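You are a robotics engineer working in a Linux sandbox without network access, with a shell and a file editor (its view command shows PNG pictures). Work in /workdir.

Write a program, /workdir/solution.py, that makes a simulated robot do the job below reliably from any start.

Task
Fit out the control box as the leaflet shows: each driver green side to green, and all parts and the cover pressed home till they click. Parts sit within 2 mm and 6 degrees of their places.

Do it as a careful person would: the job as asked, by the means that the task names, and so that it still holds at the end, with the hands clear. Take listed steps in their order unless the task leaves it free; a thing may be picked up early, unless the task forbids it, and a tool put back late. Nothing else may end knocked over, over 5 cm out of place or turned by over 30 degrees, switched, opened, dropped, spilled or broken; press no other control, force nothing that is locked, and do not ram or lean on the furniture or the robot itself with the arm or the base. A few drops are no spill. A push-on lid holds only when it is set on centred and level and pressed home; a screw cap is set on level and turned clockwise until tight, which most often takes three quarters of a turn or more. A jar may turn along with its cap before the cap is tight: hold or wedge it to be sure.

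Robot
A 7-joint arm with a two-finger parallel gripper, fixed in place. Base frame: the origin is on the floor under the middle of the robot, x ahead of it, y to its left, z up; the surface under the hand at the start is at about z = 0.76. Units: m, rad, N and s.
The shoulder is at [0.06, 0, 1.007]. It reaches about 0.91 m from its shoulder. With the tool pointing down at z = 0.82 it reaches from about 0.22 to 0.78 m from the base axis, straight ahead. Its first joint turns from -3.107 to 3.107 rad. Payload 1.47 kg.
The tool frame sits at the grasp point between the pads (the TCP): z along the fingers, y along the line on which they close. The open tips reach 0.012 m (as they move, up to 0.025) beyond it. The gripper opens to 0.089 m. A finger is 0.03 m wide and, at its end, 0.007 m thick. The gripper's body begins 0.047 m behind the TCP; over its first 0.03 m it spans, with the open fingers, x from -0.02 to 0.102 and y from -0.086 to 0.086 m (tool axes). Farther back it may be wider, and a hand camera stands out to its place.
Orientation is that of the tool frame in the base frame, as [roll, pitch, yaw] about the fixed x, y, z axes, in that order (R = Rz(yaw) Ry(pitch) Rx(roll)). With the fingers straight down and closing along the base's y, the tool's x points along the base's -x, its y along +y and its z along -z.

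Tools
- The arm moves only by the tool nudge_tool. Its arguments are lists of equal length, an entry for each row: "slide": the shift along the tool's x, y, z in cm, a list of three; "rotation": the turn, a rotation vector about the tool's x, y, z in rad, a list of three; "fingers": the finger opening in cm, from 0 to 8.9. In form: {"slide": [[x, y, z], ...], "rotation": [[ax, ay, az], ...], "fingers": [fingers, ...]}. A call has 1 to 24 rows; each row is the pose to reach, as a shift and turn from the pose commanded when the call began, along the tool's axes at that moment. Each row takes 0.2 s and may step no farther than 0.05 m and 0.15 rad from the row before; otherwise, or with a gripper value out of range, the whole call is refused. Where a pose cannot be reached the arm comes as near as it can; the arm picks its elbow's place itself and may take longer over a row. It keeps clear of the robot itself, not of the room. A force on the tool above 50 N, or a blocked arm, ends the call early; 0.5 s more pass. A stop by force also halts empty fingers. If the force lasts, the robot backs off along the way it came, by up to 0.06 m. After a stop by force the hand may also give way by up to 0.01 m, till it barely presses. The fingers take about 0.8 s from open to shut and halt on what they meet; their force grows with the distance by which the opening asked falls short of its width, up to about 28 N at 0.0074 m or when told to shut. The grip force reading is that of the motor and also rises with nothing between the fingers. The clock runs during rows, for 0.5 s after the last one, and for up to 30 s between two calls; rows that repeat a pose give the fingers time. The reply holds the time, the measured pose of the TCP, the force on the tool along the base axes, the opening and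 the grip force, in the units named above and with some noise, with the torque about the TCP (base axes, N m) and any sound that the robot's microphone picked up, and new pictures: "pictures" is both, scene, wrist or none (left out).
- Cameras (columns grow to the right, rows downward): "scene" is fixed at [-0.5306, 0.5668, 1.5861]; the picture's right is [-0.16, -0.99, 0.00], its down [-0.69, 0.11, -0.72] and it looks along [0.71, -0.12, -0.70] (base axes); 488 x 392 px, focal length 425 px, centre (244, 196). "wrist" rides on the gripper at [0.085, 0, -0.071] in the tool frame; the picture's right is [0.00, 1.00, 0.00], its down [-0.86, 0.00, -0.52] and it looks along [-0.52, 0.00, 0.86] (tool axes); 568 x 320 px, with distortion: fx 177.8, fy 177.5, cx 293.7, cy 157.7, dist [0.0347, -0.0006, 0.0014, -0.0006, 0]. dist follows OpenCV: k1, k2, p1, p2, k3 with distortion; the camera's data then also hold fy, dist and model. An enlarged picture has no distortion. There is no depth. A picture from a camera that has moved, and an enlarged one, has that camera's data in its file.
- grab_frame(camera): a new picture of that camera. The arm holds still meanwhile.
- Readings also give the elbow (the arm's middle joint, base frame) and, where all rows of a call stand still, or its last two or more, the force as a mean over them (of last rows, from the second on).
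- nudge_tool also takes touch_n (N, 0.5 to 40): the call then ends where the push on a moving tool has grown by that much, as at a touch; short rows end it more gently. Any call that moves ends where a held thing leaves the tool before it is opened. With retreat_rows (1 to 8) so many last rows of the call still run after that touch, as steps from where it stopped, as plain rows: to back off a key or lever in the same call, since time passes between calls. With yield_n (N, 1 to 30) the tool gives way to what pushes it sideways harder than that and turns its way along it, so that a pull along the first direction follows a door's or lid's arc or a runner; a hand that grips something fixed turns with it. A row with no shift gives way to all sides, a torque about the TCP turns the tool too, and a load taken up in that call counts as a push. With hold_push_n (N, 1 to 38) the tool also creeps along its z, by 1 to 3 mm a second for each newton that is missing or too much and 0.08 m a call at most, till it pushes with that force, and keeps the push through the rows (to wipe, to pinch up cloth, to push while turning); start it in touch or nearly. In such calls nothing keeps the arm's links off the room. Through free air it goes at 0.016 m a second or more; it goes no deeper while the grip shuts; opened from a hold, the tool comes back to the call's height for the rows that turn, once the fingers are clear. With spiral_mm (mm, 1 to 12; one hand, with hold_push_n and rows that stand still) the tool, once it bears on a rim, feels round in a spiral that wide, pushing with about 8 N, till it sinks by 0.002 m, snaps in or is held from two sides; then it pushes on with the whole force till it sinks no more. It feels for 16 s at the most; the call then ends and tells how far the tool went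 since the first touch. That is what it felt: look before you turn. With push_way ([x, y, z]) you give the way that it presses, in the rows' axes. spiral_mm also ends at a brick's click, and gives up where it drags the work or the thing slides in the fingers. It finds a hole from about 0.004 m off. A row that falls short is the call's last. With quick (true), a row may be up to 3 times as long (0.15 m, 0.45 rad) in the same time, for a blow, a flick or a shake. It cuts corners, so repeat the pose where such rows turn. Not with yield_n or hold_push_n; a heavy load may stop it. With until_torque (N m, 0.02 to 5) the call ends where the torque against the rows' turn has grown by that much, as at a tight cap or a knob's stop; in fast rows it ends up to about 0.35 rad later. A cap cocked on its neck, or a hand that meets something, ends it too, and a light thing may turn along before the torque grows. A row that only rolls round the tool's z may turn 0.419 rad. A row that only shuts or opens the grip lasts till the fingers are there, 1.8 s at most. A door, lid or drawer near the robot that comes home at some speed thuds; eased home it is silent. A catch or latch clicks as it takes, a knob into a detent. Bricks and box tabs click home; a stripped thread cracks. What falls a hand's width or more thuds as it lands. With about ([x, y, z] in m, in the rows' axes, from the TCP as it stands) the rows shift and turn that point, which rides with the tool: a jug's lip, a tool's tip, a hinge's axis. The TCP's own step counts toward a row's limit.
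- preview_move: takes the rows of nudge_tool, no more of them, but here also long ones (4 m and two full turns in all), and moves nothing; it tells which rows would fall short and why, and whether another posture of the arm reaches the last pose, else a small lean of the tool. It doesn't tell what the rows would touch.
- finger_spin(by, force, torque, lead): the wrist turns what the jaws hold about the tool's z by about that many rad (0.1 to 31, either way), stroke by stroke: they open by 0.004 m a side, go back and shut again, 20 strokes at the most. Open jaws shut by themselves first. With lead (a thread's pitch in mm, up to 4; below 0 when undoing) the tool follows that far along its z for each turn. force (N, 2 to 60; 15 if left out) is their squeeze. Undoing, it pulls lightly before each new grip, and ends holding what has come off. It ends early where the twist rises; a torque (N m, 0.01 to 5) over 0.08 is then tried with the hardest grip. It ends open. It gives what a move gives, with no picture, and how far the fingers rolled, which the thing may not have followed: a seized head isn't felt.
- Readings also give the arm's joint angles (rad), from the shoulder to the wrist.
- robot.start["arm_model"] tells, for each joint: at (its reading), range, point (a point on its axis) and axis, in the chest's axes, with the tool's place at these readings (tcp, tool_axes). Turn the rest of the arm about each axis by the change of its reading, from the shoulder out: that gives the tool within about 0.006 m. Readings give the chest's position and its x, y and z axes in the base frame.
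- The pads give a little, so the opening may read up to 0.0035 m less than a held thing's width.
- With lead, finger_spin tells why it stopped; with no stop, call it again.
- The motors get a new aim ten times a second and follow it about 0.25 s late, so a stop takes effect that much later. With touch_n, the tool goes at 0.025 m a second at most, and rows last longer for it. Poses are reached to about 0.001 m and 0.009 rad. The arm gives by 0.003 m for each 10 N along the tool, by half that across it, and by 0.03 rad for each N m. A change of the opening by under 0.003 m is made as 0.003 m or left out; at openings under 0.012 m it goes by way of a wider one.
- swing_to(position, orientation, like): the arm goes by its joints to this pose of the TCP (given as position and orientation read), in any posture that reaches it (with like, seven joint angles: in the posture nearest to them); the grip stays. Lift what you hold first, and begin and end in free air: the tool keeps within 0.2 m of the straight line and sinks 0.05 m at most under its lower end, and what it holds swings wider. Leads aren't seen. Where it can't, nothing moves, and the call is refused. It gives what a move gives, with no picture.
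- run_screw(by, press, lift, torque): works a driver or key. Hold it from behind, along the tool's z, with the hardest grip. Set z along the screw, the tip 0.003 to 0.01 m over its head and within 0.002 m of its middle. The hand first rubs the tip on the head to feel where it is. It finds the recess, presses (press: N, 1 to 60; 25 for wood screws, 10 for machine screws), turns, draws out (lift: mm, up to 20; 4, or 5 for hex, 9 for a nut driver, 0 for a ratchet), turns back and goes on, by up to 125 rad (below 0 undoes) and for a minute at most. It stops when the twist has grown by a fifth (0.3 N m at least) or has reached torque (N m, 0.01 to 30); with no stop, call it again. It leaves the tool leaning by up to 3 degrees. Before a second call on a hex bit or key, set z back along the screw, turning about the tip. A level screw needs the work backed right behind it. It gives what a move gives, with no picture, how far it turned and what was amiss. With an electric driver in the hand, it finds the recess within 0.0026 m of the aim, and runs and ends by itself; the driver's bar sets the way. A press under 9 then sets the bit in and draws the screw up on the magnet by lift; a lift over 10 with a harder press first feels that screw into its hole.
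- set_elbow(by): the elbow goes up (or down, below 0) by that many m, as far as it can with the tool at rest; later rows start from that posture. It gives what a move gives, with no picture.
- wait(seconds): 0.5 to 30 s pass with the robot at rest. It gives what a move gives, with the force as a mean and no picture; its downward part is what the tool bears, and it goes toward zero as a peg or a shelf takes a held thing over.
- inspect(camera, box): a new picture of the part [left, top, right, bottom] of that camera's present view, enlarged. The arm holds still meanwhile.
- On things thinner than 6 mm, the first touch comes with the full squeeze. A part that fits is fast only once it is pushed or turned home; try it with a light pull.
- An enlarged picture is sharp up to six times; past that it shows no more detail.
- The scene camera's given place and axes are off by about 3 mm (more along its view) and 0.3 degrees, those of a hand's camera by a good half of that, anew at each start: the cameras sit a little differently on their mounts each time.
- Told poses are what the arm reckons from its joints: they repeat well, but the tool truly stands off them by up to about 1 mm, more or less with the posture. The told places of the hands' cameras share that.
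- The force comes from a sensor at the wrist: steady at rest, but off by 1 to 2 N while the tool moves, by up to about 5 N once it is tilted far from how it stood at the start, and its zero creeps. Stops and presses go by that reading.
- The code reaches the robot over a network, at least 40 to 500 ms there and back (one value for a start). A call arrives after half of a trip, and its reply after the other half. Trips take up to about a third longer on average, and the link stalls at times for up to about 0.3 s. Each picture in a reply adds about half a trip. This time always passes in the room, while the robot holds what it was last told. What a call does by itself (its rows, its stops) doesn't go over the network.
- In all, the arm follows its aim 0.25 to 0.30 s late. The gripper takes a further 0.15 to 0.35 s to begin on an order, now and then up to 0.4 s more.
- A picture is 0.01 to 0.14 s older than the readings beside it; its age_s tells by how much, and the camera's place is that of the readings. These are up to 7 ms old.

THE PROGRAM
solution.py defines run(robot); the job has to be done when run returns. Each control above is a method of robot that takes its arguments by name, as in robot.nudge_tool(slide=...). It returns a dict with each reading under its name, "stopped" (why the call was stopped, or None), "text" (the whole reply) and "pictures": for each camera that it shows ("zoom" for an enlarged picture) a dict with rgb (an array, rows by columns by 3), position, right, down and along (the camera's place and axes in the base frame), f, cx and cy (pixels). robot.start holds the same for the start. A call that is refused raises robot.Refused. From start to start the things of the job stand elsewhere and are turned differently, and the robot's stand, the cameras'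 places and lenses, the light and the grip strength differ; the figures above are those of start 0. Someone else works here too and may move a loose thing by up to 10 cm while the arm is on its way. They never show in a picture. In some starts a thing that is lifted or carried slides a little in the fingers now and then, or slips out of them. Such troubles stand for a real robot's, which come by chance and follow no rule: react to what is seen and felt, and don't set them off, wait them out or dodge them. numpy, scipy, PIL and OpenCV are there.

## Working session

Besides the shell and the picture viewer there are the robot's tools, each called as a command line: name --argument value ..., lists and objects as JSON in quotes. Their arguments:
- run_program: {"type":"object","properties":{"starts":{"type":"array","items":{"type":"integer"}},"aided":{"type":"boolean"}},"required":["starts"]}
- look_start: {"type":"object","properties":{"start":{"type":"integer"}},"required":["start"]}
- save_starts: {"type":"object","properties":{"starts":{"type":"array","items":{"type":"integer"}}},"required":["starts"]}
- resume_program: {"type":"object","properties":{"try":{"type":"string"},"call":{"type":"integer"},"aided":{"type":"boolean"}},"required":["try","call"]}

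Start 0 reads:
clock: 0.0
position: [0.4543, 0.0872, 1.0089]
orientation: [3.141, 0.0, -3.142]
contact_force: [0.0, 0.0, 0.0]
moment: [0.0, 0.0, 0.0]
gripper_width: 0.0887
grip_force: 0.1
joint angles: [0.965, -0.318, -0.665, 2.171, -0.206, 1.232, -2.747]
elbow: [0.0569, -0.061, 1.2979]
chest position: [0.0001, -0.0002, 1.007]
chest axes: [[1.0, 0.0004, 0.0], [-0.0004, 1.0, 0.0], [0.0, 0.0, 1.0]]
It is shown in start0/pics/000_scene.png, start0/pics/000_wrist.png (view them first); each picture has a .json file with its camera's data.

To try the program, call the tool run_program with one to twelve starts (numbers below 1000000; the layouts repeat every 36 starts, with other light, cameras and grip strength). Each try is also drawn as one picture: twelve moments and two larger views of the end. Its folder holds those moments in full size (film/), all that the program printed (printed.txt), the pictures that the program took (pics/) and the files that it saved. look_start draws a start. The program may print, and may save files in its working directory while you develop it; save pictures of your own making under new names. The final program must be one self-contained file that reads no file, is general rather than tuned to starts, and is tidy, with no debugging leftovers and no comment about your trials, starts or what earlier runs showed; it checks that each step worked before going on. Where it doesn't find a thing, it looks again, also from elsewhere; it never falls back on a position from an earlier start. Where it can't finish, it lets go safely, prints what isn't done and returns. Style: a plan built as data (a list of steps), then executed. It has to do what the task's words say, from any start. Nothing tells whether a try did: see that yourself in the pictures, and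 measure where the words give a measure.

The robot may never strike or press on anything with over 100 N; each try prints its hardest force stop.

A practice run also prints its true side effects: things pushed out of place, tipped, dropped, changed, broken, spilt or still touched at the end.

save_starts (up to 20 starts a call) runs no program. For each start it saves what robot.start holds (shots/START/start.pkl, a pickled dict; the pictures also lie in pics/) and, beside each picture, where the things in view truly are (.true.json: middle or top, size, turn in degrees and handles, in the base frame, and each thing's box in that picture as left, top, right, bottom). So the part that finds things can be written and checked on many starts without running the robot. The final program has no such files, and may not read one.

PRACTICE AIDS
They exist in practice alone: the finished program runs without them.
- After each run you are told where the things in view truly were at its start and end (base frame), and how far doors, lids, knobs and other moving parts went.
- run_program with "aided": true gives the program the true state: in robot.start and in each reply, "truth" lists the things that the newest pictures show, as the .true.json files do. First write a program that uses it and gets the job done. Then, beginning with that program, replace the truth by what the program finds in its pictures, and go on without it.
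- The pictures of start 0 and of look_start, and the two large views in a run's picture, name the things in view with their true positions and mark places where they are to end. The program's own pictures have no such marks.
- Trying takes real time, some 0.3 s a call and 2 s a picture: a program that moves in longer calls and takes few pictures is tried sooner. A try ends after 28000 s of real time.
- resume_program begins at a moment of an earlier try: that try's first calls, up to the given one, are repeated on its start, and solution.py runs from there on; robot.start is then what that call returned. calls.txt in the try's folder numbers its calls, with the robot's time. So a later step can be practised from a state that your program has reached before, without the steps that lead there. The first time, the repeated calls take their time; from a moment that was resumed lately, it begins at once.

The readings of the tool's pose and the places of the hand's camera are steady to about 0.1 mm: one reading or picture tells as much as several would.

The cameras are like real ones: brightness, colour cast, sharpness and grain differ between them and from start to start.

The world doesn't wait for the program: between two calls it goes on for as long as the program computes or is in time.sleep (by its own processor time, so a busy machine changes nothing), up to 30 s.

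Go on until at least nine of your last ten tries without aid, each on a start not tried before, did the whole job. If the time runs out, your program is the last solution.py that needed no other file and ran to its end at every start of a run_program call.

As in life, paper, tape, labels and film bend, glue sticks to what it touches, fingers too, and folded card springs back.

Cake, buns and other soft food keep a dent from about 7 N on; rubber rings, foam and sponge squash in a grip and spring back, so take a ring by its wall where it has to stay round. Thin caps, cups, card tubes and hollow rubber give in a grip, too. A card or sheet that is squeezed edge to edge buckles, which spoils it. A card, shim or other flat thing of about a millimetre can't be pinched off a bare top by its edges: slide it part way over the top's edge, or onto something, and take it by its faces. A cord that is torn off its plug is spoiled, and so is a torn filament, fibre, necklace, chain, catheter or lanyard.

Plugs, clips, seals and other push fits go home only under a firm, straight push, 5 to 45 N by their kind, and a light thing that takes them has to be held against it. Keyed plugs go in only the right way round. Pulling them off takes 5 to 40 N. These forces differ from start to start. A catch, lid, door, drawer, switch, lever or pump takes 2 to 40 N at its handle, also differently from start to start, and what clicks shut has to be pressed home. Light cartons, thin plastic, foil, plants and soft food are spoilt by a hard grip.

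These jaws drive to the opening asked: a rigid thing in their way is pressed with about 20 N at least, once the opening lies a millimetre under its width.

```bash
cd /workdir && ls -laR . | head -50 && cat start0/pics/*.json && nproc && python3 -c "import sys,numpy,scipy,cv2;print(sys.version,numpy.__version__,scipy.__version__,cv2.__version__)"
```

```text
.:
total 16
drwxr-xr-x  4 agent agent 4096 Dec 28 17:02 .
drwxr-xr-x 22 root  root  4096 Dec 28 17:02 ..
drwxr-xr-x  2 agent agent 4096 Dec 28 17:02 pics
drwxr-xr-x  3 agent agent 4096 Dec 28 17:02 start0

./pics:
total 8
drwxr-xr-x 2 agent agent 4096 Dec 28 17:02 .
drwxr-xr-x 4 agent agent 4096 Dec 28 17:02 ..

./start0:
total 12
drwxr-xr-x 3 agent agent 4096 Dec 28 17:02 .
drwxr-xr-x 4 agent agent 4096 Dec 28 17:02 ..
drwxr-xr-x 2 agent agent 4096 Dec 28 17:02 pics

./start0/pics:
total 688
drwxr-xr-x 2 agent agent   4096 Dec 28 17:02 .
drwxr-xr-x 3 agent agent   4096 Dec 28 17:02 ..
-rw-r--r-- 1 agent agent    200 Jan  1  1970 000_scene.json
-rw-r--r-- 1 agent agent 371623 Jan  1  1970 000_scene.png
-rw-r--r-- 1 agent agent    276 Jan  1  1970 000_wrist.json
-rw-r--r-- 1 agent agent 313143 Jan  1  1970 000_wrist.png
{"position": [-0.5306, 0.5668, 1.5861], "right": [-0.1638, -0.9865, 0.0], "down": [-0.6878, 0.1142, -0.7168], "along": [0.7072, -0.1174, -0.6972], "f": 424.7, "cx": 244.0, "cy": 196.0, "age_s": 0.078}{"position": [0.3699, 0.0859, 1.0784], "right": [-0.0003, 1.0, -0.0007], "down": [0.8562, 0.0007, 0.5167], "along": [0.5167, -0.0004, -0.8562], "f": 177.8, "cx": 293.7, "cy": 157.7, "fy": 177.5, "dist": [0.0347, -0.0006, 0.0014, -0.0006, 0], "model": "radial", "age_s": 0.025}2
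3.13.15 (main, Aug  5 2026, 12:25:43) [GCC 15.3.0] 2.3.5 1.16.1 4.12.0
```

View /workdir/start0/pics/000_scene.png

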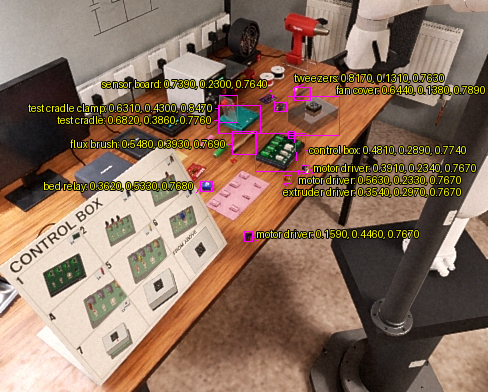

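View /workdir/start0/pics/000_wrist.png

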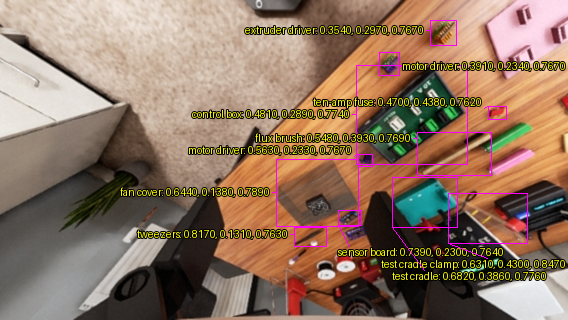

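save_starts --starts '[0,1,2,3,4,5,6,7,8,9,10,11,12,13,14,15,16,17,18,19]'

```text
shots/0: start.pkl, pics/000_scene.true.json, pics/000_wrist.true.json
shots/1: start.pkl, pics/000_scene.true.json, pics/000_wrist.true.json
shots/2: start.pkl, pics/000_scene.true.json, pics/000_wrist.true.json
shots/3: start.pkl, pics/000_scene.true.json, pics/000_wrist.true.json
shots/4: start.pkl, pics/000_scene.true.json, pics/000_wrist.true.json
shots/5: start.pkl, pics/000_scene.true.json, pics/000_wrist.true.json
shots/6: start.pkl, pics/000_scene.true.json, pics/000_wrist.true.json
shots/7: start.pkl, pics/000_scene.true.json, pics/000_wrist.true.json
shots/8: start.pkl, pics/000_scene.true.json, pics/000_wrist.true.json
shots/9: start.pkl, pics/000_scene.true.json, pics/000_wrist.true.json
shots/10: start.pkl, pics/000_scene.true.json, pics/000_wrist.true.json
shots/11: start.pkl, pics/000_scene.true.json, pics/000_wrist.true.json
shots/12: start.pkl, pics/000_scene.true.json, pics/000_wrist.true.json
shots/13: start.pkl, pics/000_scene.true.json, pics/000_wrist.true.json
shots/14: start.pkl, pics/000_scene.true.json, pics/000_wrist.true.json
shots/15: start.pkl, pics/000_scene.true.json, pics/000_wrist.true.json
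shots/16: start.pkl, pics/000_scene.true.json, pics/000_wrist.true.json
shots/17: start.pkl, pics/000_scene.true.json, pics/000_wrist.true.json
shots/18: start.pkl, pics/000_scene.true.json, pics/000_wrist.true.json
shots/19: start.pkl, pics/000_scene.true.json, pics/000_wrist.true.json
```

look_start --start 1

```text
clock: 0.0
position: [0.3829, -0.2598, 1.0602]
orientation: [-3.141, 0.0, -3.142]
contact_force: [0.0, 0.0, 0.0]
moment: [0.0, 0.0, 0.0]
gripper_width: 0.0888
grip_force: 0.0
joint angles: [-0.625, -0.22, -0.047, 2.005, -0.01, 1.356, 2.473]
elbow: [0.0481, 0.005, 1.3039]
chest position: [-0.0, -0.0, 1.0069]
chest axes: [[1.0, -0.0002, 0.0], [0.0002, 1.0, 0.0], [0.0, 0.0, 1.0]]
pictures: runs/002_start1/pics/000_scene.png, runs/002_start1/pics/000_wrist.png
```

```bash
cd /workdir && ls shots/0 shots/0/pics && cat shots/0/pics/000_scene.true.json && echo && cat shots/0/pics/000_wrist.true.json && python3 -c "
import pickle
d=pickle.load(open('shots/0/start.pkl','rb'))
for k,v in d.items():
    if k=='pictures':
        for c,p in v.items(): print(c,{a:(b if a!='rgb' else b.shape) for a,b in p.items()})
    else: print(k,v)
"
```

```text
shots/0:
pics
start.pkl

shots/0/pics:
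000_scene.json
000_scene.png
000_scene.true.json
000_wrist.json
000_wrist.png
000_wrist.true.json
{"time_s": 0.0, "things": [{"name": "control box", "centre": [0.481, 0.289, 0.774], "size": [0.14, 0.105, 0.027], "yaw": -41.0, "tilt": 0, "foot_top_z": [0.76, 0.787], "box": [255, 133, 305, 171]}, {"name": "motor driver", "centre": [0.391, 0.234, 0.767], "size": [0.015, 0.02, 0.023], "yaw": 50.0, "tilt": 102, "foot_top_z": [0.757, 0.777], "box": [301, 165, 309, 173]}, {"name": "motor driver", "centre": [0.159, 0.446, 0.767], "size": [0.015, 0.02, 0.023], "yaw": 176.0, "tilt": 102, "foot_top_z": [0.757, 0.777], "box": [244, 231, 252, 241]}, {"name": "motor driver", "centre": [0.563, 0.233, 0.767], "size": [0.015, 0.02, 0.023], "yaw": 171.0, "tilt": 102, "foot_top_z": [0.757, 0.777], "box": [288, 131, 294, 138]}, {"name": "extruder driver", "centre": [0.354, 0.297, 0.767], "size": [0.015, 0.02, 0.023], "yaw": 59.0, "tilt": 102, "foot_top_z": [0.757, 0.777], "box": [283, 175, 291, 183]}, {"name": "ten-amp fuse", "centre": [0.47, 0.438, 0.762], "size": [0.005, 0.019, 0.018], "yaw": 22.0, "tilt": 87, "foot_top_z": [0.759, 0.765]}, {"name": "bed relay", "centre": [0.362, 0.533, 0.768], "size": [0.016, 0.022, 0.03], "yaw": 76.0, "tilt": 90, "foot_top_z": [0.76, 0.775], "box": [200, 181, 212, 191]}, {"name": "fan cover", "centre": [0.644, 0.138, 0.789], "size": [0.14, 0.105, 0.059], "yaw": 122.0, "tilt": 0, "foot_top_z": [0.76, 0.819], "box": [287, 96, 339, 135]}, {"name": "flux brush", "centre": [0.548, 0.393, 0.769], "size": [0.12, 0.011, 0.019], "yaw": -45.0, "tilt": 0, "foot_top_z": [0.76, 0.779], "box": [232, 131, 256, 154]}, {"name": "sensor board", "centre": [0.739, 0.23, 0.764], "size": [0.05, 0.026, 0.008], "yaw": -40.0, "tilt": 0, "foot_top_z": [0.76, 0.768], "box": [274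, 102, 286, 111]}, {"name": "test cradle clamp", "centre": [0.631, 0.43, 0.847], "handles": [[0.617, 0.444, 0.875]], "moves": "turns", "axis": [-0.71, -0.71, 0.0], "pivot": [0.643, 0.417, 0.796], "now": 105.0, "shut_open": [0.0, 105.0], "box": [219, 95, 237, 122]}, {"name": "tweezers", "centre": [0.817, 0.131, 0.763], "size": [0.01, 0.11, 0.009], "yaw": 43.0, "tilt": 2, "foot_top_z": [0.757, 0.769], "box": [294, 87, 310, 100]}, {"name": "test cradle", "centre": [0.682, 0.386, 0.776], "size": [0.11, 0.1, 0.032], "yaw": -45.0, "tilt": 0, "foot_top_z": [0.76, 0.792], "box": [218, 105, 260, 133]}]}
{"time_s": 0.0, "things": [{"name": "control box", "centre": [0.481, 0.289, 0.774], "size": [0.14, 0.105, 0.027], "yaw": -41.0, "tilt": 0, "foot_top_z": [0.76, 0.787], "box": [356, 65, 467, 164]}, {"name": "motor driver", "centre": [0.391, 0.234, 0.767], "size": [0.015, 0.02, 0.023], "yaw": 50.0, "tilt": 102, "foot_top_z": [0.757, 0.777], "box": [379, 52, 399, 75]}, {"name": "motor driver", "centre": [0.159, 0.446, 0.767], "size": [0.015, 0.02, 0.023], "yaw": 176.0, "tilt": 102, "foot_top_z": [0.757, 0.777]}, {"name": "motor driver", "centre": [0.563, 0.233, 0.767], "size": [0.015, 0.02, 0.023], "yaw": 171.0, "tilt": 102, "foot_top_z": [0.757, 0.777], "box": [358, 154, 372, 166]}, {"name": "extruder driver", "centre": [0.354, 0.297, 0.767], "size": [0.015, 0.02, 0.023], "yaw": 59.0, "tilt": 102, "foot_top_z": [0.757, 0.777], "box": [430, 20, 456, 45]}, {"name": "ten-amp fuse", "centre": [0.47, 0.438, 0.762], "size": [0.005, 0.019, 0.018], "yaw": 22.0, "tilt": 87, "foot_top_z": [0.759, 0.765], "box": [488, 106, 506, 119]}, {"name": "bed relay", "centre": [0.362, 0.533, 0.768], "size": [0.016, 0.022, 0.03], "yaw": 76.0, "tilt": 90, "foot_top_z": [0.76, 0.775]}, {"name": "fan cover",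 "centre": [0.644, 0.138, 0.789], "size": [0.14, 0.105, 0.059], "yaw": 122.0, "tilt": 0, "foot_top_z": [0.76, 0.819], "box": [276, 159, 358, 226]}, {"name": "flux brush", "centre": [0.548, 0.393, 0.769], "size": [0.12, 0.011, 0.019], "yaw": -45.0, "tilt": 0, "foot_top_z": [0.76, 0.779], "box": [417, 132, 491, 175]}, {"name": "sensor board", "centre": [0.739, 0.23, 0.764], "size": [0.05, 0.026, 0.008], "yaw": -40.0, "tilt": 0, "foot_top_z": [0.76, 0.768], "box": [338, 210, 361, 225]}, {"name": "test cradle clamp", "centre": [0.631, 0.43, 0.847], "handles": [[0.617, 0.444, 0.875]], "moves": "turns", "axis": [-0.71, -0.71, 0.0], "pivot": [0.643, 0.417, 0.796], "now": 105.0, "shut_open": [0.0, 105.0], "box": [448, 193, 527, 243]}, {"name": "tweezers", "centre": [0.817, 0.131, 0.763], "size": [0.01, 0.11, 0.009], "yaw": 43.0, "tilt": 2, "foot_top_z": [0.757, 0.769], "box": [294, 227, 326, 246]}, {"name": "test cradle", "centre": [0.682, 0.386, 0.776], "size": [0.11, 0.1, 0.032], "yaw": -45.0, "tilt": 0, "foot_top_z": [0.76, 0.792], "box": [392, 177, 457, 227]}]}stopped None
text clock: 0.0
position: [0.4543, 0.0872, 1.0089]
orientation: [3.141, 0.0, -3.142]
contact_force: [0.0, 0.0, 0.0]
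moment: [0.0, 0.0, 0.0]
gripper_width: 0.0887
grip_force: 0.1
joint angles: [0.965, -0.318, -0.665, 2.171, -0.206, 1.232, -2.747]
elbow: [0.0569, -0.061, 1.2979]
chest position: [0.0001, -0.0002, 1.007]
chest axes: [[1.0, 0.0004, 0.0], [-0.0004, 1.0, 0.0], [0.0, 0.0, 1.0]]
clock 0.0
position [0.4543, 0.0872, 1.0089]
orientation [3.141, 0.0, -3.142]
contact_force [0.0, 0.0, 0.0]
moment [0.0, 0.0, 0.0]
gripper_width 0.0887
grip_force 0.1
joint angles [0.965, -0.318, -0.665, 2.171, -0.206, 1.232, -2.747]
elbow [0.0569, -0.061, 1.2979]
chest position [0.0001, -0.0002, 1.007]
chest axes [[1.0, 0.0004, 0.0], [-0.0004, 1.0, 0.0], [0.0, 0.0, 1.0]]
scene {'position': array([-0.5306,  0.5668,  1.5861]), 'right': array([-0.1638, -0.9865,  0.    ]), 'down': array([-0.6878,  0.1142, -0.7168]), 'along': array([ 0.7072, -0.1174, -0.6972]), 'f': 424.7, 'cx': 244.0, 'cy': 196.0, 'age_s': 0.078, 'rgb': (392, 488, 3)}
wrist {'position': array([0.3699, 0.0859, 1.0784]), 'right': array([-3.e-04,  1.e+00, -7.e-04]), 'down': array([8.562e-01, 7.000e-04, 5.167e-01]), 'along': array([ 5.167e-01, -4.000e-04, -8.562e-01]), 'f': 177.8, 'cx': 293.7, 'cy': 157.7, 'fy': 177.5, 'dist': array([ 0.0347, -0.0006,  0.0014, -0.0006,  0.    ]), 'model': 'radial', 'age_s': 0.025, 'rgb': (320, 568, 3)}
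arm_model {'at': [0.96482, -0.31782, -0.6641, 2.17049, -0.20577, 1.23168, -2.7468], 'range': [[-3.05433, 3.05433], [-2.02458, 2.05949], [-3.05433, 3.05433], [-0.05236, 3.15905], [-3.05433, 3.05433], [-1.65806, 3.10669], [-3.05433, 3.05433]], 'point': [[0.06, 0.0, 0.0], [0.06, 0.0, 0.0], [0.0078, -0.0753, 0.2783], [0.0568, -0.0614, 0.2912], [0.3843, 0.0579, 0.2487], [0.3843, 0.0579, 0.2487], [0.4544, 0.0871, 0.1517]], 'axis': [[0.0, 0.0, 1.0], [-0.822, 0.5695, 0.0], [-0.178, -0.2569, 0.9499], [-0.3138, 0.9297, 0.1927], [0.8704, 0.3628, -0.333], [-0.3847, 0.923, 0.0], [-0.0003, -0.0001, -1.0]], 'slides': [False, False, False, False, False, False, False], 'tcp': [0.4544, 0.0871, 0.0019], 'tool_axes': [[-1.0, -0.0001, 0.0003], [-0.0001, 1.0, -0.0001], [-0.0003, -0.0001, -1.0]]}
```

View /workdir/runs/002_start1/pics/000_scene.png

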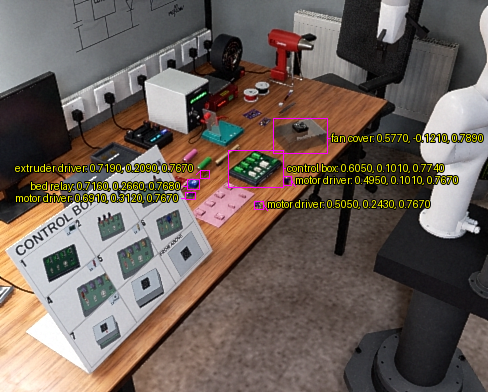

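```bash
cd /workdir && mkdir -p dev && cat > dev/mont.py <<'E'
import sys,cv2,numpy as np
def mont(ims,cols,scale=1.0):
    ims=[cv2.resize(i,None,fx=scale,fy=scale,interpolation=cv2.INTER_AREA if scale<1 else cv2.INTER_CUBIC) for i in ims]
    h=max(i.shape[0] for i in ims);w=max(i.shape[1] for i in ims)
    rows=(len(ims)+cols-1)//cols
    o=np.zeros((rows*h,cols*w,3),np.uint8)
    for k,i in enumerate(ims):
        o[k//cols*h:k//cols*h+i.shape[0],k%cols*w:k%cols*w+i.shape[1]]=i
    return o
if __name__=='__main__':
    out,cols,sc=sys.argv[1],int(sys.argv[2]),float(sys.argv[3])
    cv2.imwrite(out,mont([cv2.imread(f) for f in sys.argv[4:]],cols,sc))
E
python3 dev/mont.py dev/m1.png 4 1 $(for i in $(seq 0 11); do echo shots/$i/pics/000_scene.png; done)
cat > solution.py <<'E'
import numpy as np
def run(robot):
    for b in ([0,140,240,392],[10,190,130,310],[90,160,210,280],[40,270,160,390],[120,220,240,340],[230,110,330,190],[180,160,280,250],[270,80,350,145]):
        r=robot.inspect(camera='scene',box=b)
        print(r['text'], r['pictures']['zoom']['rgb'].shape, {k:v for k,v in r['pictures']['zoom'].items() if k!='rgb'})
    for b in ([350,55,475,170],[370,45,410,85],[425,15,465,55],[270,150,370,235]):
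        r=robot.inspect(camera='wrist',box=b)
        print(r['text'], r['pictures']['zoom']['rgb'].shape, {k:v for k,v in r['pictures']['zoom'].items() if k!='rgb'})
E
```

```text
(no output)
```

run_program --starts '[0]' --aided true

```text
start 0: the program ran to its end; ended at 1 s after 12 calls; force stops 0; side effects: none; picture: runs/003_start0/film.png
truly, at the start (base frame, m): control box middle [0.481, 0.289, 0.774], turned -41.0 degrees; motor driver middle [0.391, 0.234, 0.767], turned 50.0 degrees; motor driver middle [0.159, 0.446, 0.767], turned 176.0 degrees; motor driver middle [0.563, 0.233, 0.767], turned 171.0 degrees; extruder driver middle [0.354, 0.297, 0.767], turned 59.0 degrees; ten-amp fuse middle [0.47, 0.438, 0.762], turned 22.0 degrees; bed relay middle [0.362, 0.533, 0.768], turned 76.0 degrees; fan cover middle [0.644, 0.138, 0.789], turned 122.0 degrees; flux brush middle [0.548, 0.393, 0.769], turned -45.0 degrees; sensor board middle [0.739, 0.23, 0.764], turned -40.0 degrees; test cradle clamp middle [0.631, 0.43, 0.847], turned to 105.0 degrees (shut 0.0, open 105.0); tweezers middle [0.817, 0.131, 0.763], turned 43.0 degrees; test cradle middle [0.682, 0.386, 0.776], turned -45.0 degrees
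truly, at the end (base frame, m): control box middle [0.481, 0.289, 0.774], turned -41.0 degrees; motor driver middle [0.391, 0.234, 0.767], turned 50.0 degrees; motor driver middle [0.159, 0.446, 0.767], turned 176.0 degrees; motor driver middle [0.563, 0.233, 0.767], turned 171.0 degrees; extruder driver middle [0.354, 0.297, 0.767], turned 59.0 degrees; ten-amp fuse middle [0.47, 0.438, 0.762], turned 22.0 degrees; bed relay middle [0.362, 0.533, 0.768], turned 76.0 degrees; fan cover middle [0.644, 0.138, 0.789], turned 122.0 degrees; flux brush middle [0.548, 0.393, 0.769], turned -45.0 degrees; sensor board middle [0.739, 0.23, 0.764], turned -40.0 degrees; test cradle clamp middle [0.631, 0.43, 0.847], turned to 105.0 degrees (shut 0.0, open 105.0); tweezers middle [0.817, 0.131, 0.763], turned 43.0 degrees; test cradle middle [0.682, 0.386, 0.776], turned -45.0 degrees
truly, parts that move: test cradle clamp turns from 0 (shut) to 105 (open) degrees: 105 at the start, 105 to 105 on the way, 105 at the end
4, -0.6972]), 'f': 1387.4, 'cx': 714.4, 'cy': -241.7, 'age_s': 0.056}
3.27 times; it has an f, cx and cy of its own (392, 488, 3) {'position': array([-0.5306,  0.5668,  1.5861]), 'right': array([-0.1638, -0.9865,  0.    ]), 'down': array([-0.6878,  0.1142, -0.7168]), 'along': array([ 0.7072, -0.1174, -0.6972]), 'f': 1387.4, 'cx': 453.1, 'cy': -78.4, 'age_s': 0.078}
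4.88 times; it has an f, cx and cy of its own (392, 488, 3) {'position': array([-0.5306,  0.5668,  1.5861]), 'right': array([-0.1638, -0.9865,  0.    ]), 'down': array([-0.6878,  0.1142, -0.7168]), 'along': array([ 0.7072, -0.1174, -0.6972]), 'f': 2072.6, 'cx': 68.3, 'cy': 420.5, 'age_s': 0.045}
4.36 times; it has an f, cx and cy of its own (392, 488, 3) {'position': array([-0.5306,  0.5668,  1.5861]), 'right': array([-0.1638, -0.9865,  0.    ]), 'down': array([-0.6878,  0.1142, -0.7168]), 'along': array([ 0.7072, -0.1174, -0.6972]), 'f': 1849.9, 'cx': 305.0, 'cy': 156.8, 'age_s': 0.088}
6.03 times; it has an f, cx and cy of its own (392, 488, 3) {'position': array([-0.5306,  0.5668,  1.5861]), 'right': array([-0.1638, -0.9865,  0.    ]), 'down': array([-0.6878,  0.1142, -0.7168]), 'along': array([ 0.7072, -0.1174, -0.6972]), 'f': 2561.3, 'cx': -154.0, 'cy': 699.6, 'age_s': 0.074}
2.80 times; it has an f, cx and cy of its own (319, 568, 3) {'position': array([0.3699, 0.0857, 1.0784]), 'right': array([ 1.e-04,  1.e+00, -7.e-04]), 'down': array([8.562e-01, 4.000e-04, 5.167e-01]), 'along': array([ 5.167e-01, -6.000e-04, -8.562e-01]), 'f': 497.7, 'cx': -39.8, 'cy': 284.7, 'age_s': 0.03}
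8.08 times; it has an f, cx and cy of its own (319, 568, 3) {'position': array([0.3699, 0.0857, 1.0784]), 'right': array([ 1.e-04,  1.e+00, -7.e-04]), 'down': array([8.562e-01, 3.000e-04, 5.166e-01]), 'along': array([ 5.166e-01, -6.000e-04, -8.562e-01]), 'f': 1437.3, 'cx': -481.5, 'cy': 898.4, 'age_s': 0.03}
8.18 times; it has an f, cx and cy of its own (319, 568, 3) {'position': array([0.3699, 0.0857, 1.0784]), 'right': array([ 1.e-04,  1.e+00, -7.e-04]), 'down': array([8.562e-01, 3.000e-04, 5.166e-01]), 'along': array([ 5.166e-01, -6.000e-04, -8.562e-01]), 'f': 1454.9, 'cx': -911.6, 'cy': 1132.6, 'age_s': 0.029}
3.78 times; it has an f, cx and cy of its own (319, 568, 3) {'position': array([0.37  , 0.0857, 1.0784]), 'right': array([ 1.e-04,  1.e+00, -7.e-04]), 'down': array([8.562e-01, 4.000e-04, 5.167e-01]), 'along': array([ 5.167e-01, -6.000e-04, -8.562e-01]), 'f': 671.5, 'cx': 185.3, 'cy': 29.2, 'age_s': 0.039}
```

View /workdir/dev/m1.png

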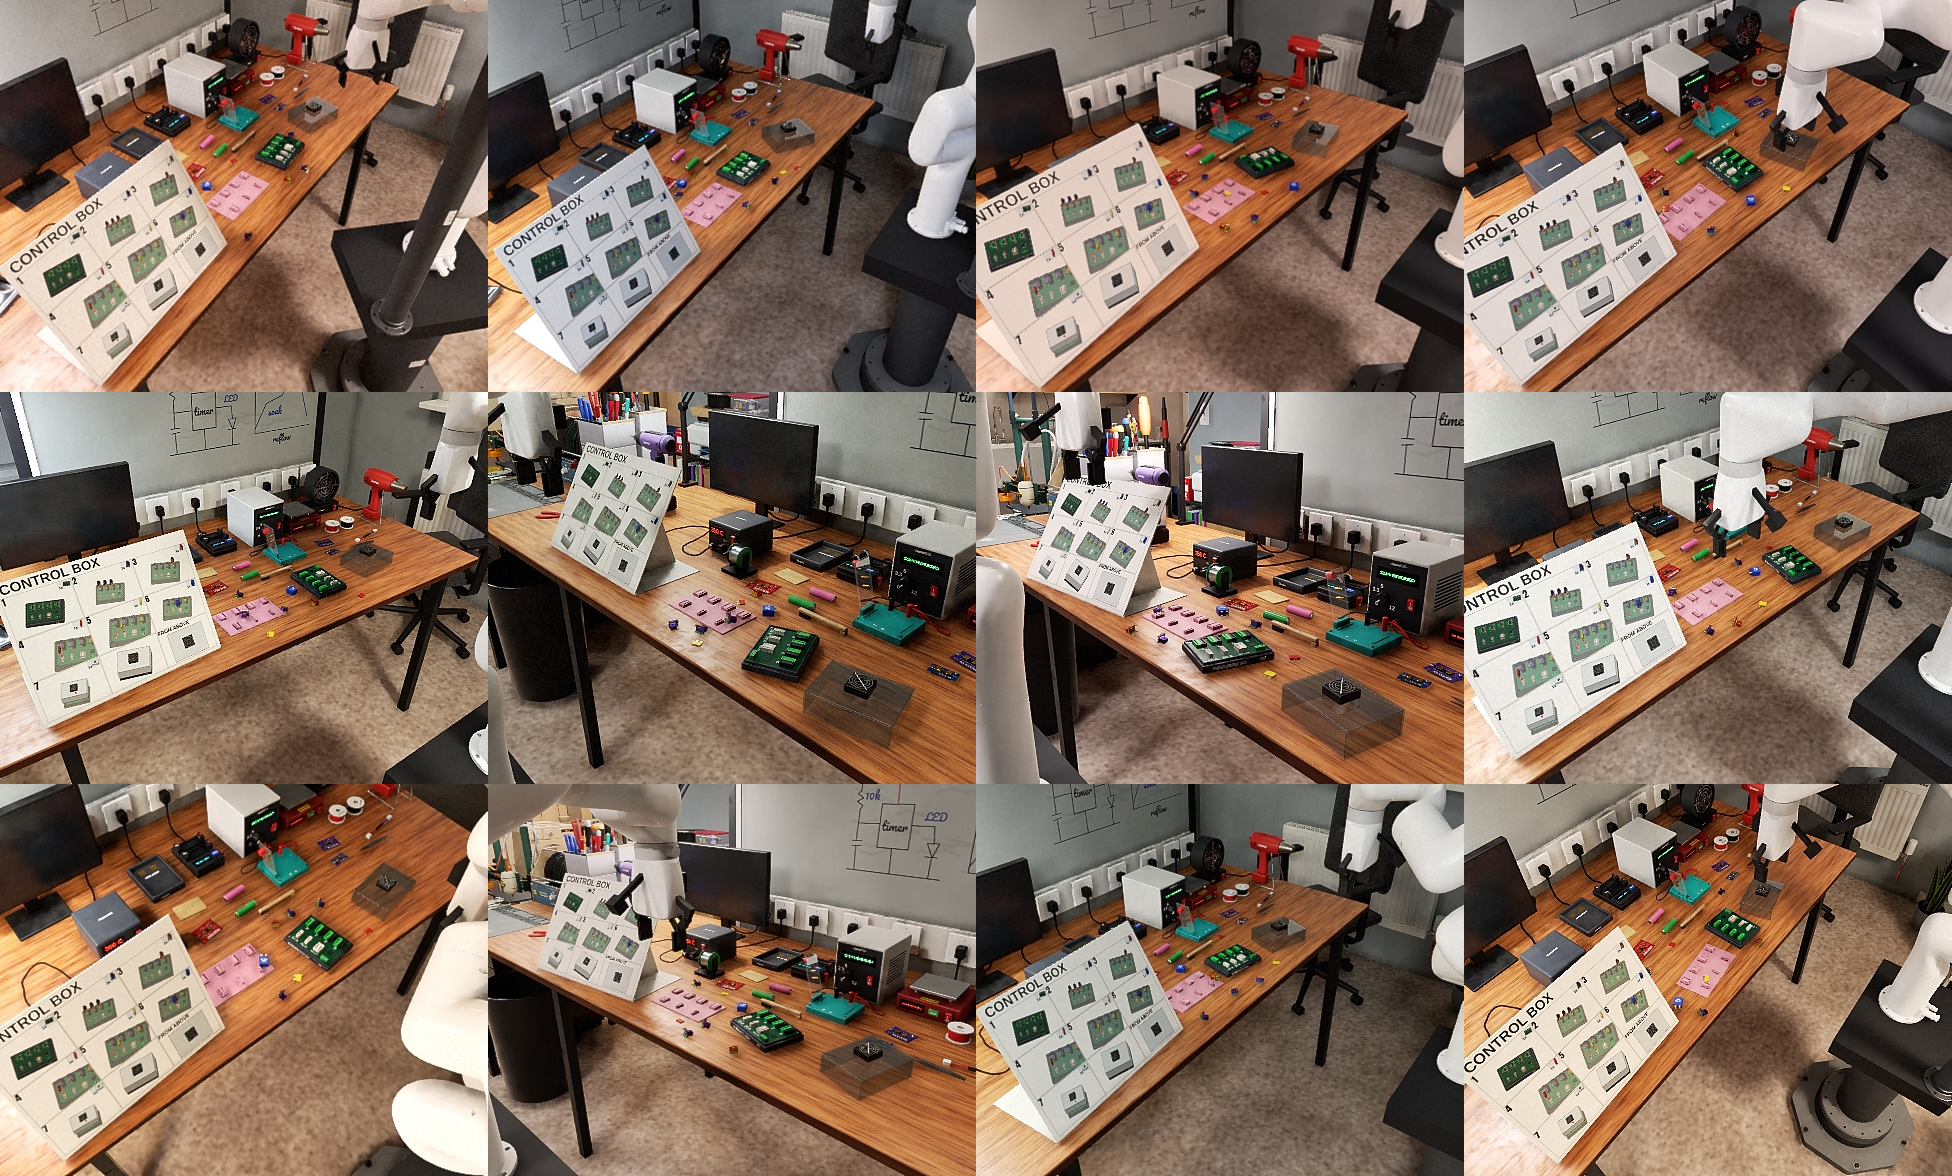

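```bash
cd /workdir && ls runs/003_start0 runs/003_start0/pics && python3 dev/mont.py dev/m1.png 3 1.3 $(ls runs/003_start0/pics/*zoom.png | head -6);  python3 dev/mont.py dev/m2.png 3 1.2 $(ls runs/003_start0/pics/*zoom.png | tail -6)
```

```text
runs/003_start0:
calls.txt
film
film.png
pics
printed.txt
solution.py

runs/003_start0/pics:
000_scene.json
000_scene.png
000_wrist.json
000_wrist.png
001_zoom.json
001_zoom.png
002_zoom.json
002_zoom.png
003_zoom.json
003_zoom.png
004_zoom.json
004_zoom.png
005_zoom.json
005_zoom.png
006_zoom.json
006_zoom.png
007_zoom.json
007_zoom.png
008_zoom.json
008_zoom.png
009_zoom.json
009_zoom.png
010_zoom.json
010_zoom.png
011_zoom.json
011_zoom.png
012_zoom.json
012_zoom.png
```

View /workdir/dev/m1.png

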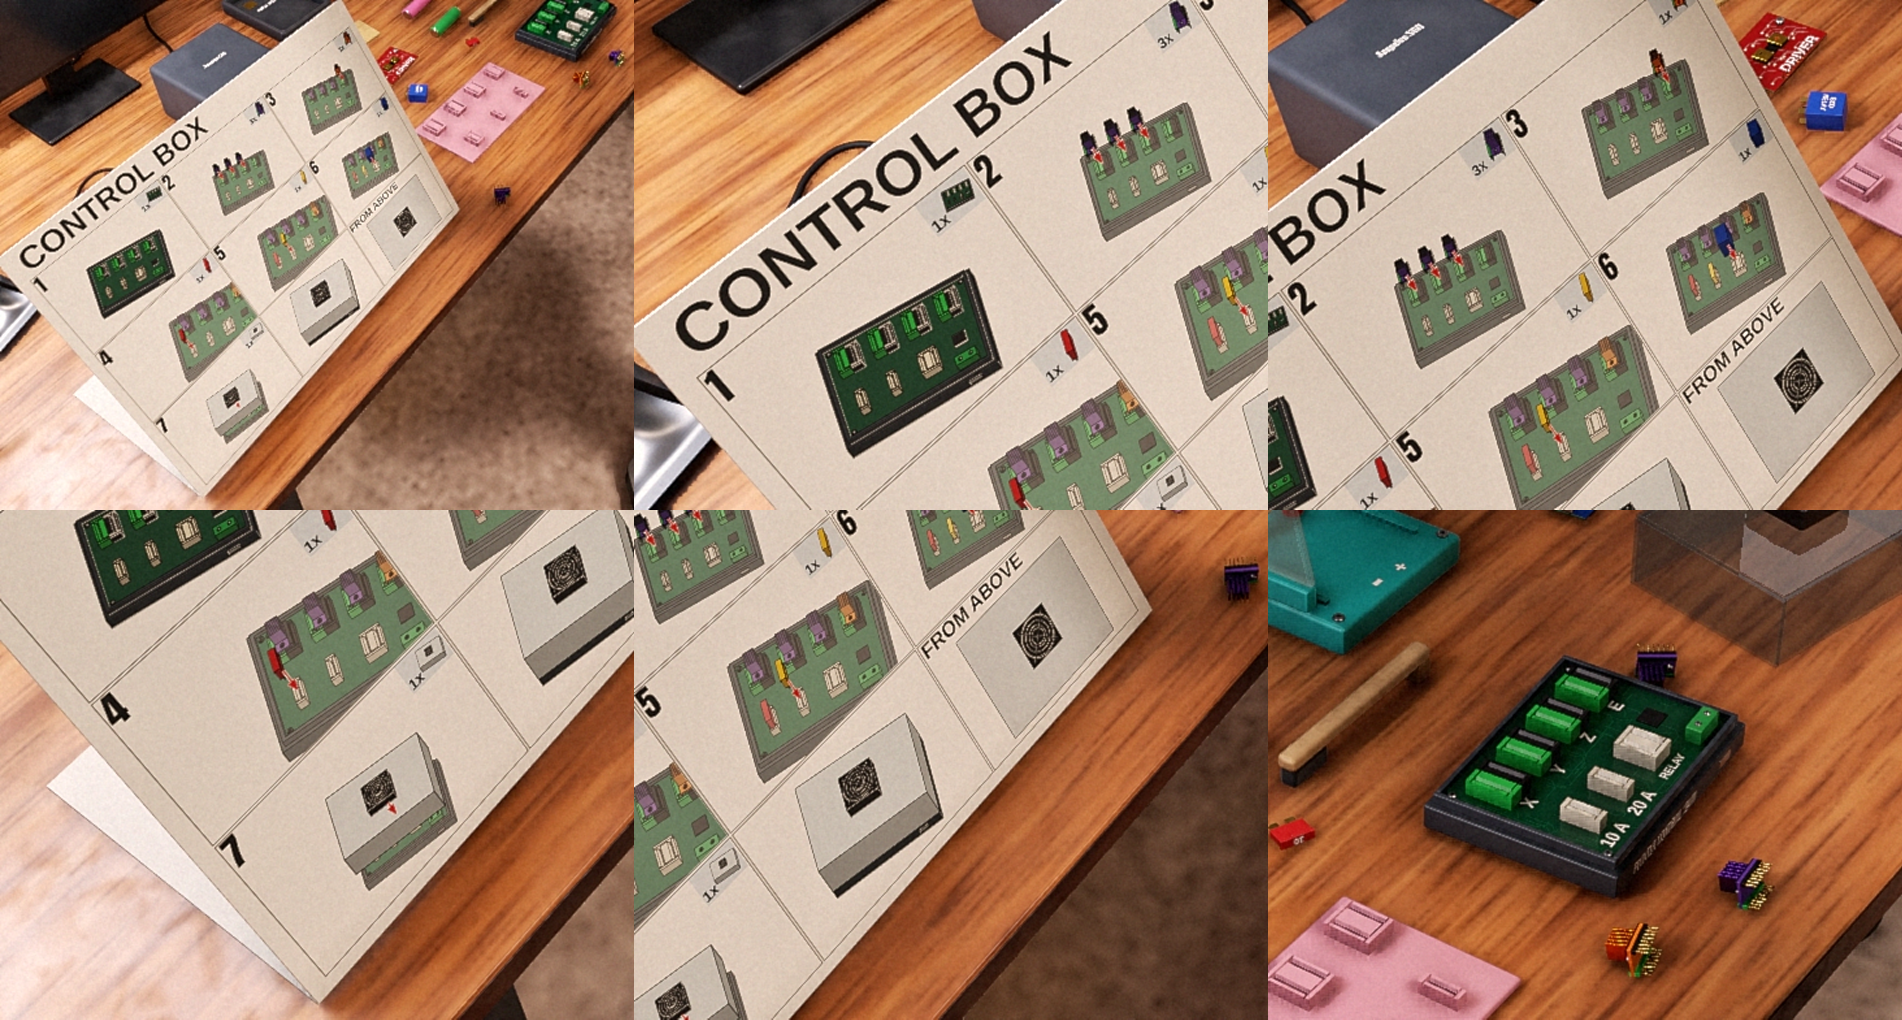

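View /workdir/dev/m2.png

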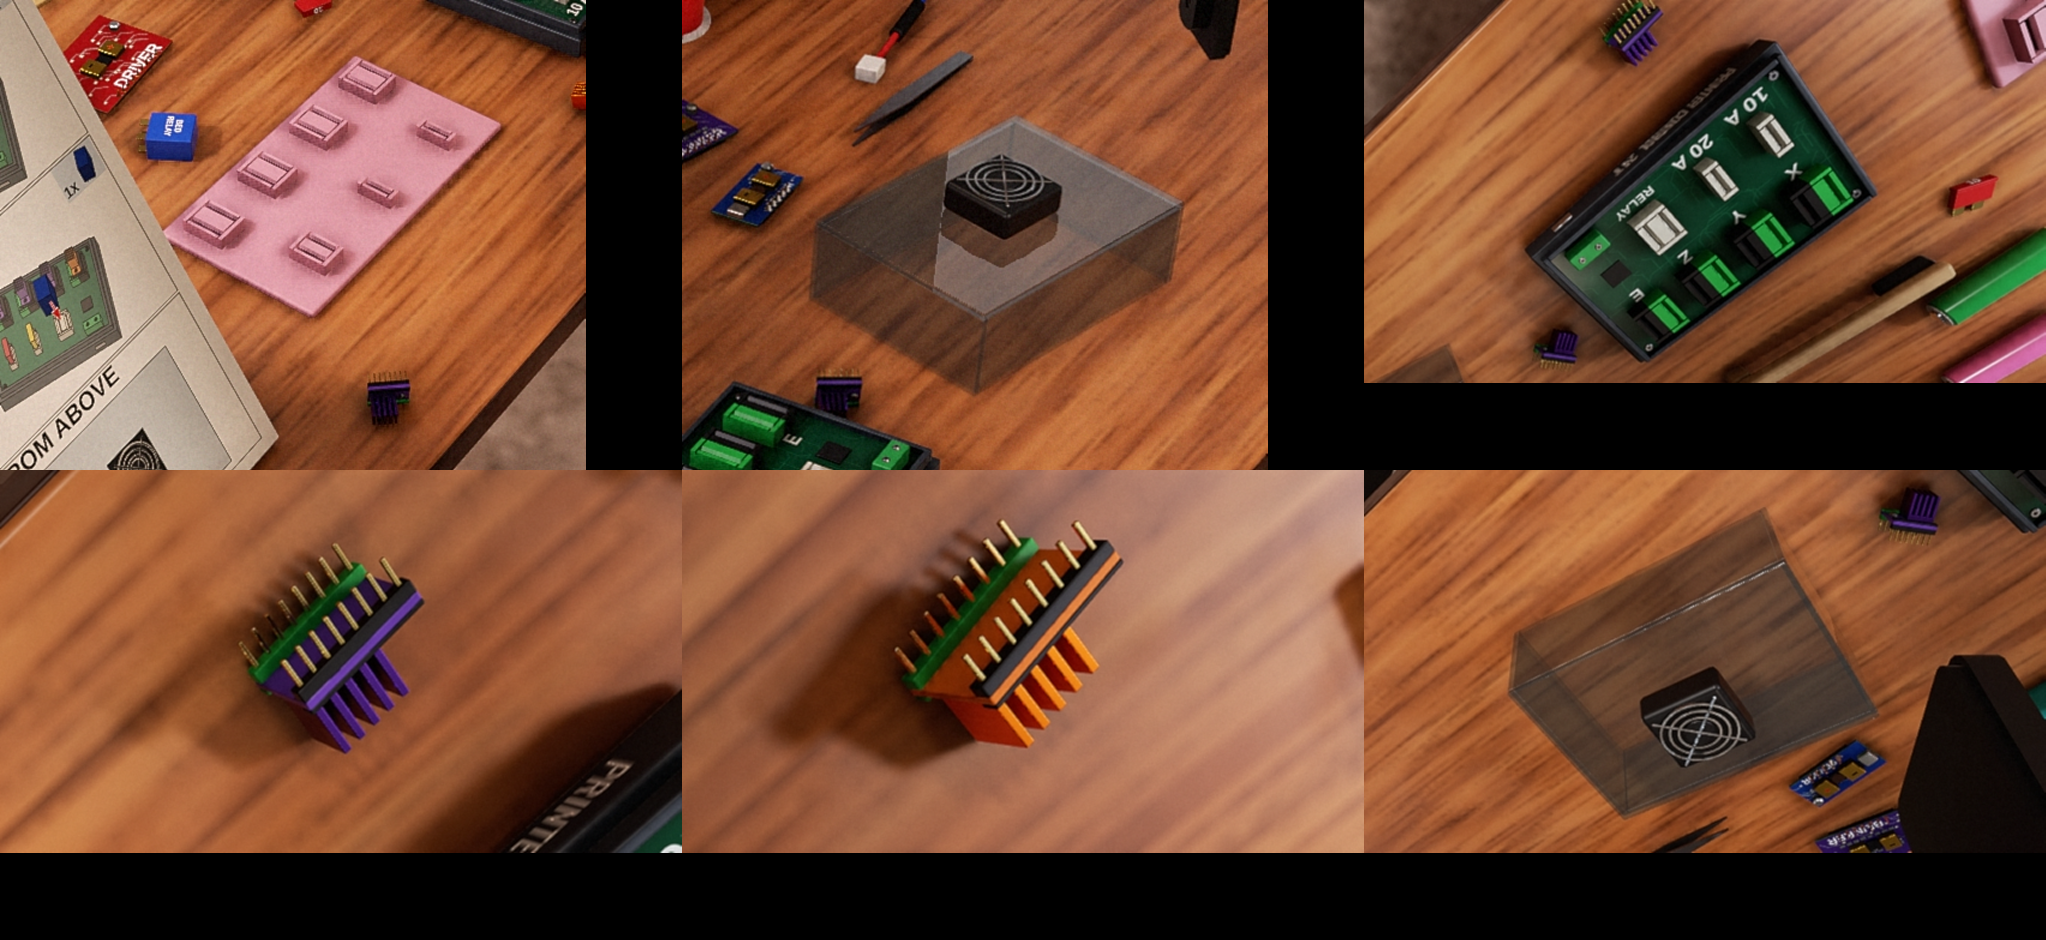

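```bash
cd /workdir && cat > dev/truth.py <<'E'
import json,pickle,numpy as np,sys
for s in range(20):
    T={}
    L=[]
    for c in ('scene','wrist'):
        for t in json.load(open(f'shots/{s}/pics/000_{c}.true.json'))['things']:
            k=(t['name'],tuple(t['centre']))
            if k not in T: T[k]=t
    d=pickle.load(open(f'shots/{s}/start.pkl','rb'))
    box=[t for t in T.values() if t['name']=='control box'][0]
    cr=[t for t in T.values() if t['name']=='test cradle'][0]
    a=np.radians(cr['yaw']);R=np.array([[np.cos(a),-np.sin(a)],[np.sin(a),np.cos(a)]])
    print('START',s,'tcp',d['position'],'cradle',cr['centre'],cr['yaw'],'base in bench',np.round(R.T@(-np.array(cr['centre'][:2])),2), 'sh', np.round(d['arm_model']['point'][0],3), d['chest position'])
    for t in T.values():
        if any(w in t['name'] for w in ('driver','fuse','relay','cover','box')):
            p=R.T@(np.array(t['centre'][:2])-cr['centre'][:2])
            print(f"   {t['name'][:16]:16s} c{t['centre']} r={np.hypot(*t['centre'][:2]):.2f} b{np.round(p,2)} yaw{t['yaw']} tilt{t['tilt']} z{t['foot_top_z']}", '' if 'box' in t else 'nobox')
E
python3 dev/truth.py
```

```text
START 0 tcp [0.4543, 0.0872, 1.0089] cradle [0.682, 0.386, 0.776] -45.0 base in bench [-0.21 -0.76] sh [0.06 0.   0.  ] [0.0001, -0.0002, 1.007]
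   control box      c[0.481, 0.289, 0.774] r=0.56 b[-0.07 -0.21] yaw-41.0 tilt0 z[0.76, 0.787] 
   motor driver     c[0.391, 0.234, 0.767] r=0.46 b[-0.1  -0.31] yaw50.0 tilt102 z[0.757, 0.777] 
   motor driver     c[0.159, 0.446, 0.767] r=0.47 b[-0.41 -0.33] yaw176.0 tilt102 z[0.757, 0.777] 
   motor driver     c[0.563, 0.233, 0.767] r=0.61 b[ 0.02 -0.19] yaw171.0 tilt102 z[0.757, 0.777] 
   extruder driver  c[0.354, 0.297, 0.767] r=0.46 b[-0.17 -0.29] yaw59.0 tilt102 z[0.757, 0.777] 
   ten-amp fuse     c[0.47, 0.438, 0.762] r=0.64 b[-0.19 -0.11] yaw22.0 tilt87 z[0.759, 0.765] nobox
   bed relay        c[0.362, 0.533, 0.768] r=0.64 b[-0.33 -0.12] yaw76.0 tilt90 z[0.76, 0.775] 
   fan cover        c[0.644, 0.138, 0.789] r=0.66 b[ 0.15 -0.2 ] yaw122.0 tilt0 z[0.76, 0.819] Traceback (most recent call last):
  File "/workdir/dev/truth.py", line 11, in <module>
    cr=[t for t in T.values() if t['name']=='test cradle'][0]
       ~~~~~~~~~~~~~~~~~~~~~~~~~~~~~~~~~~~~~~~~~~~~~~~~~~~^^^
IndexError: list index out of range
```

```bash
cd /workdir && cat > dev/truth.py <<'E'
import json,pickle,numpy as np,sys
for s in range(20):
    T={}
    for c in ('scene','wrist'):
        for t in json.load(open(f'shots/{s}/pics/000_{c}.true.json'))['things']:
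            k=(t['name'],tuple(t['centre']))
            if k not in T: T[k]=t
    d=pickle.load(open(f'shots/{s}/start.pkl','rb'))
    box=[t for t in T.values() if t['name']=='control box'][0]
    cr=[t for t in T.values() if t['name']=='test cradle']
    print('START',s,'tcp',d['position'],'cradle',cr and (cr[0]['centre'],cr[0]['yaw']),'cam',d['scene']['position'], 'f',d['scene']['f'],d['wrist']['f'],d['chest position'][2])
    for t in T.values():
        if any(w in t['name'] for w in ('driver','fuse','relay','cover','box')):
            print(f"   {t['name'][:8]:8s} {t['centre']} r={np.hypot(*t['centre'][:2]):.2f} y{t['yaw']:.0f} t{t['tilt']}", t['foot_top_z'] if t['tilt']<60 else '')
E
python3 dev/truth.py
```

```text
Traceback (most recent call last):
  File "/workdir/dev/truth.py", line 11, in <module>
    print('START',s,'tcp',d['position'],'cradle',cr and (cr[0]['centre'],cr[0]['yaw']),'cam',d['scene']['position'], 'f',d['scene']['f'],d['wrist']['f'],d['chest position'][2])
                                                                                             ~^^^^^^^^^
KeyError: 'scene'
```

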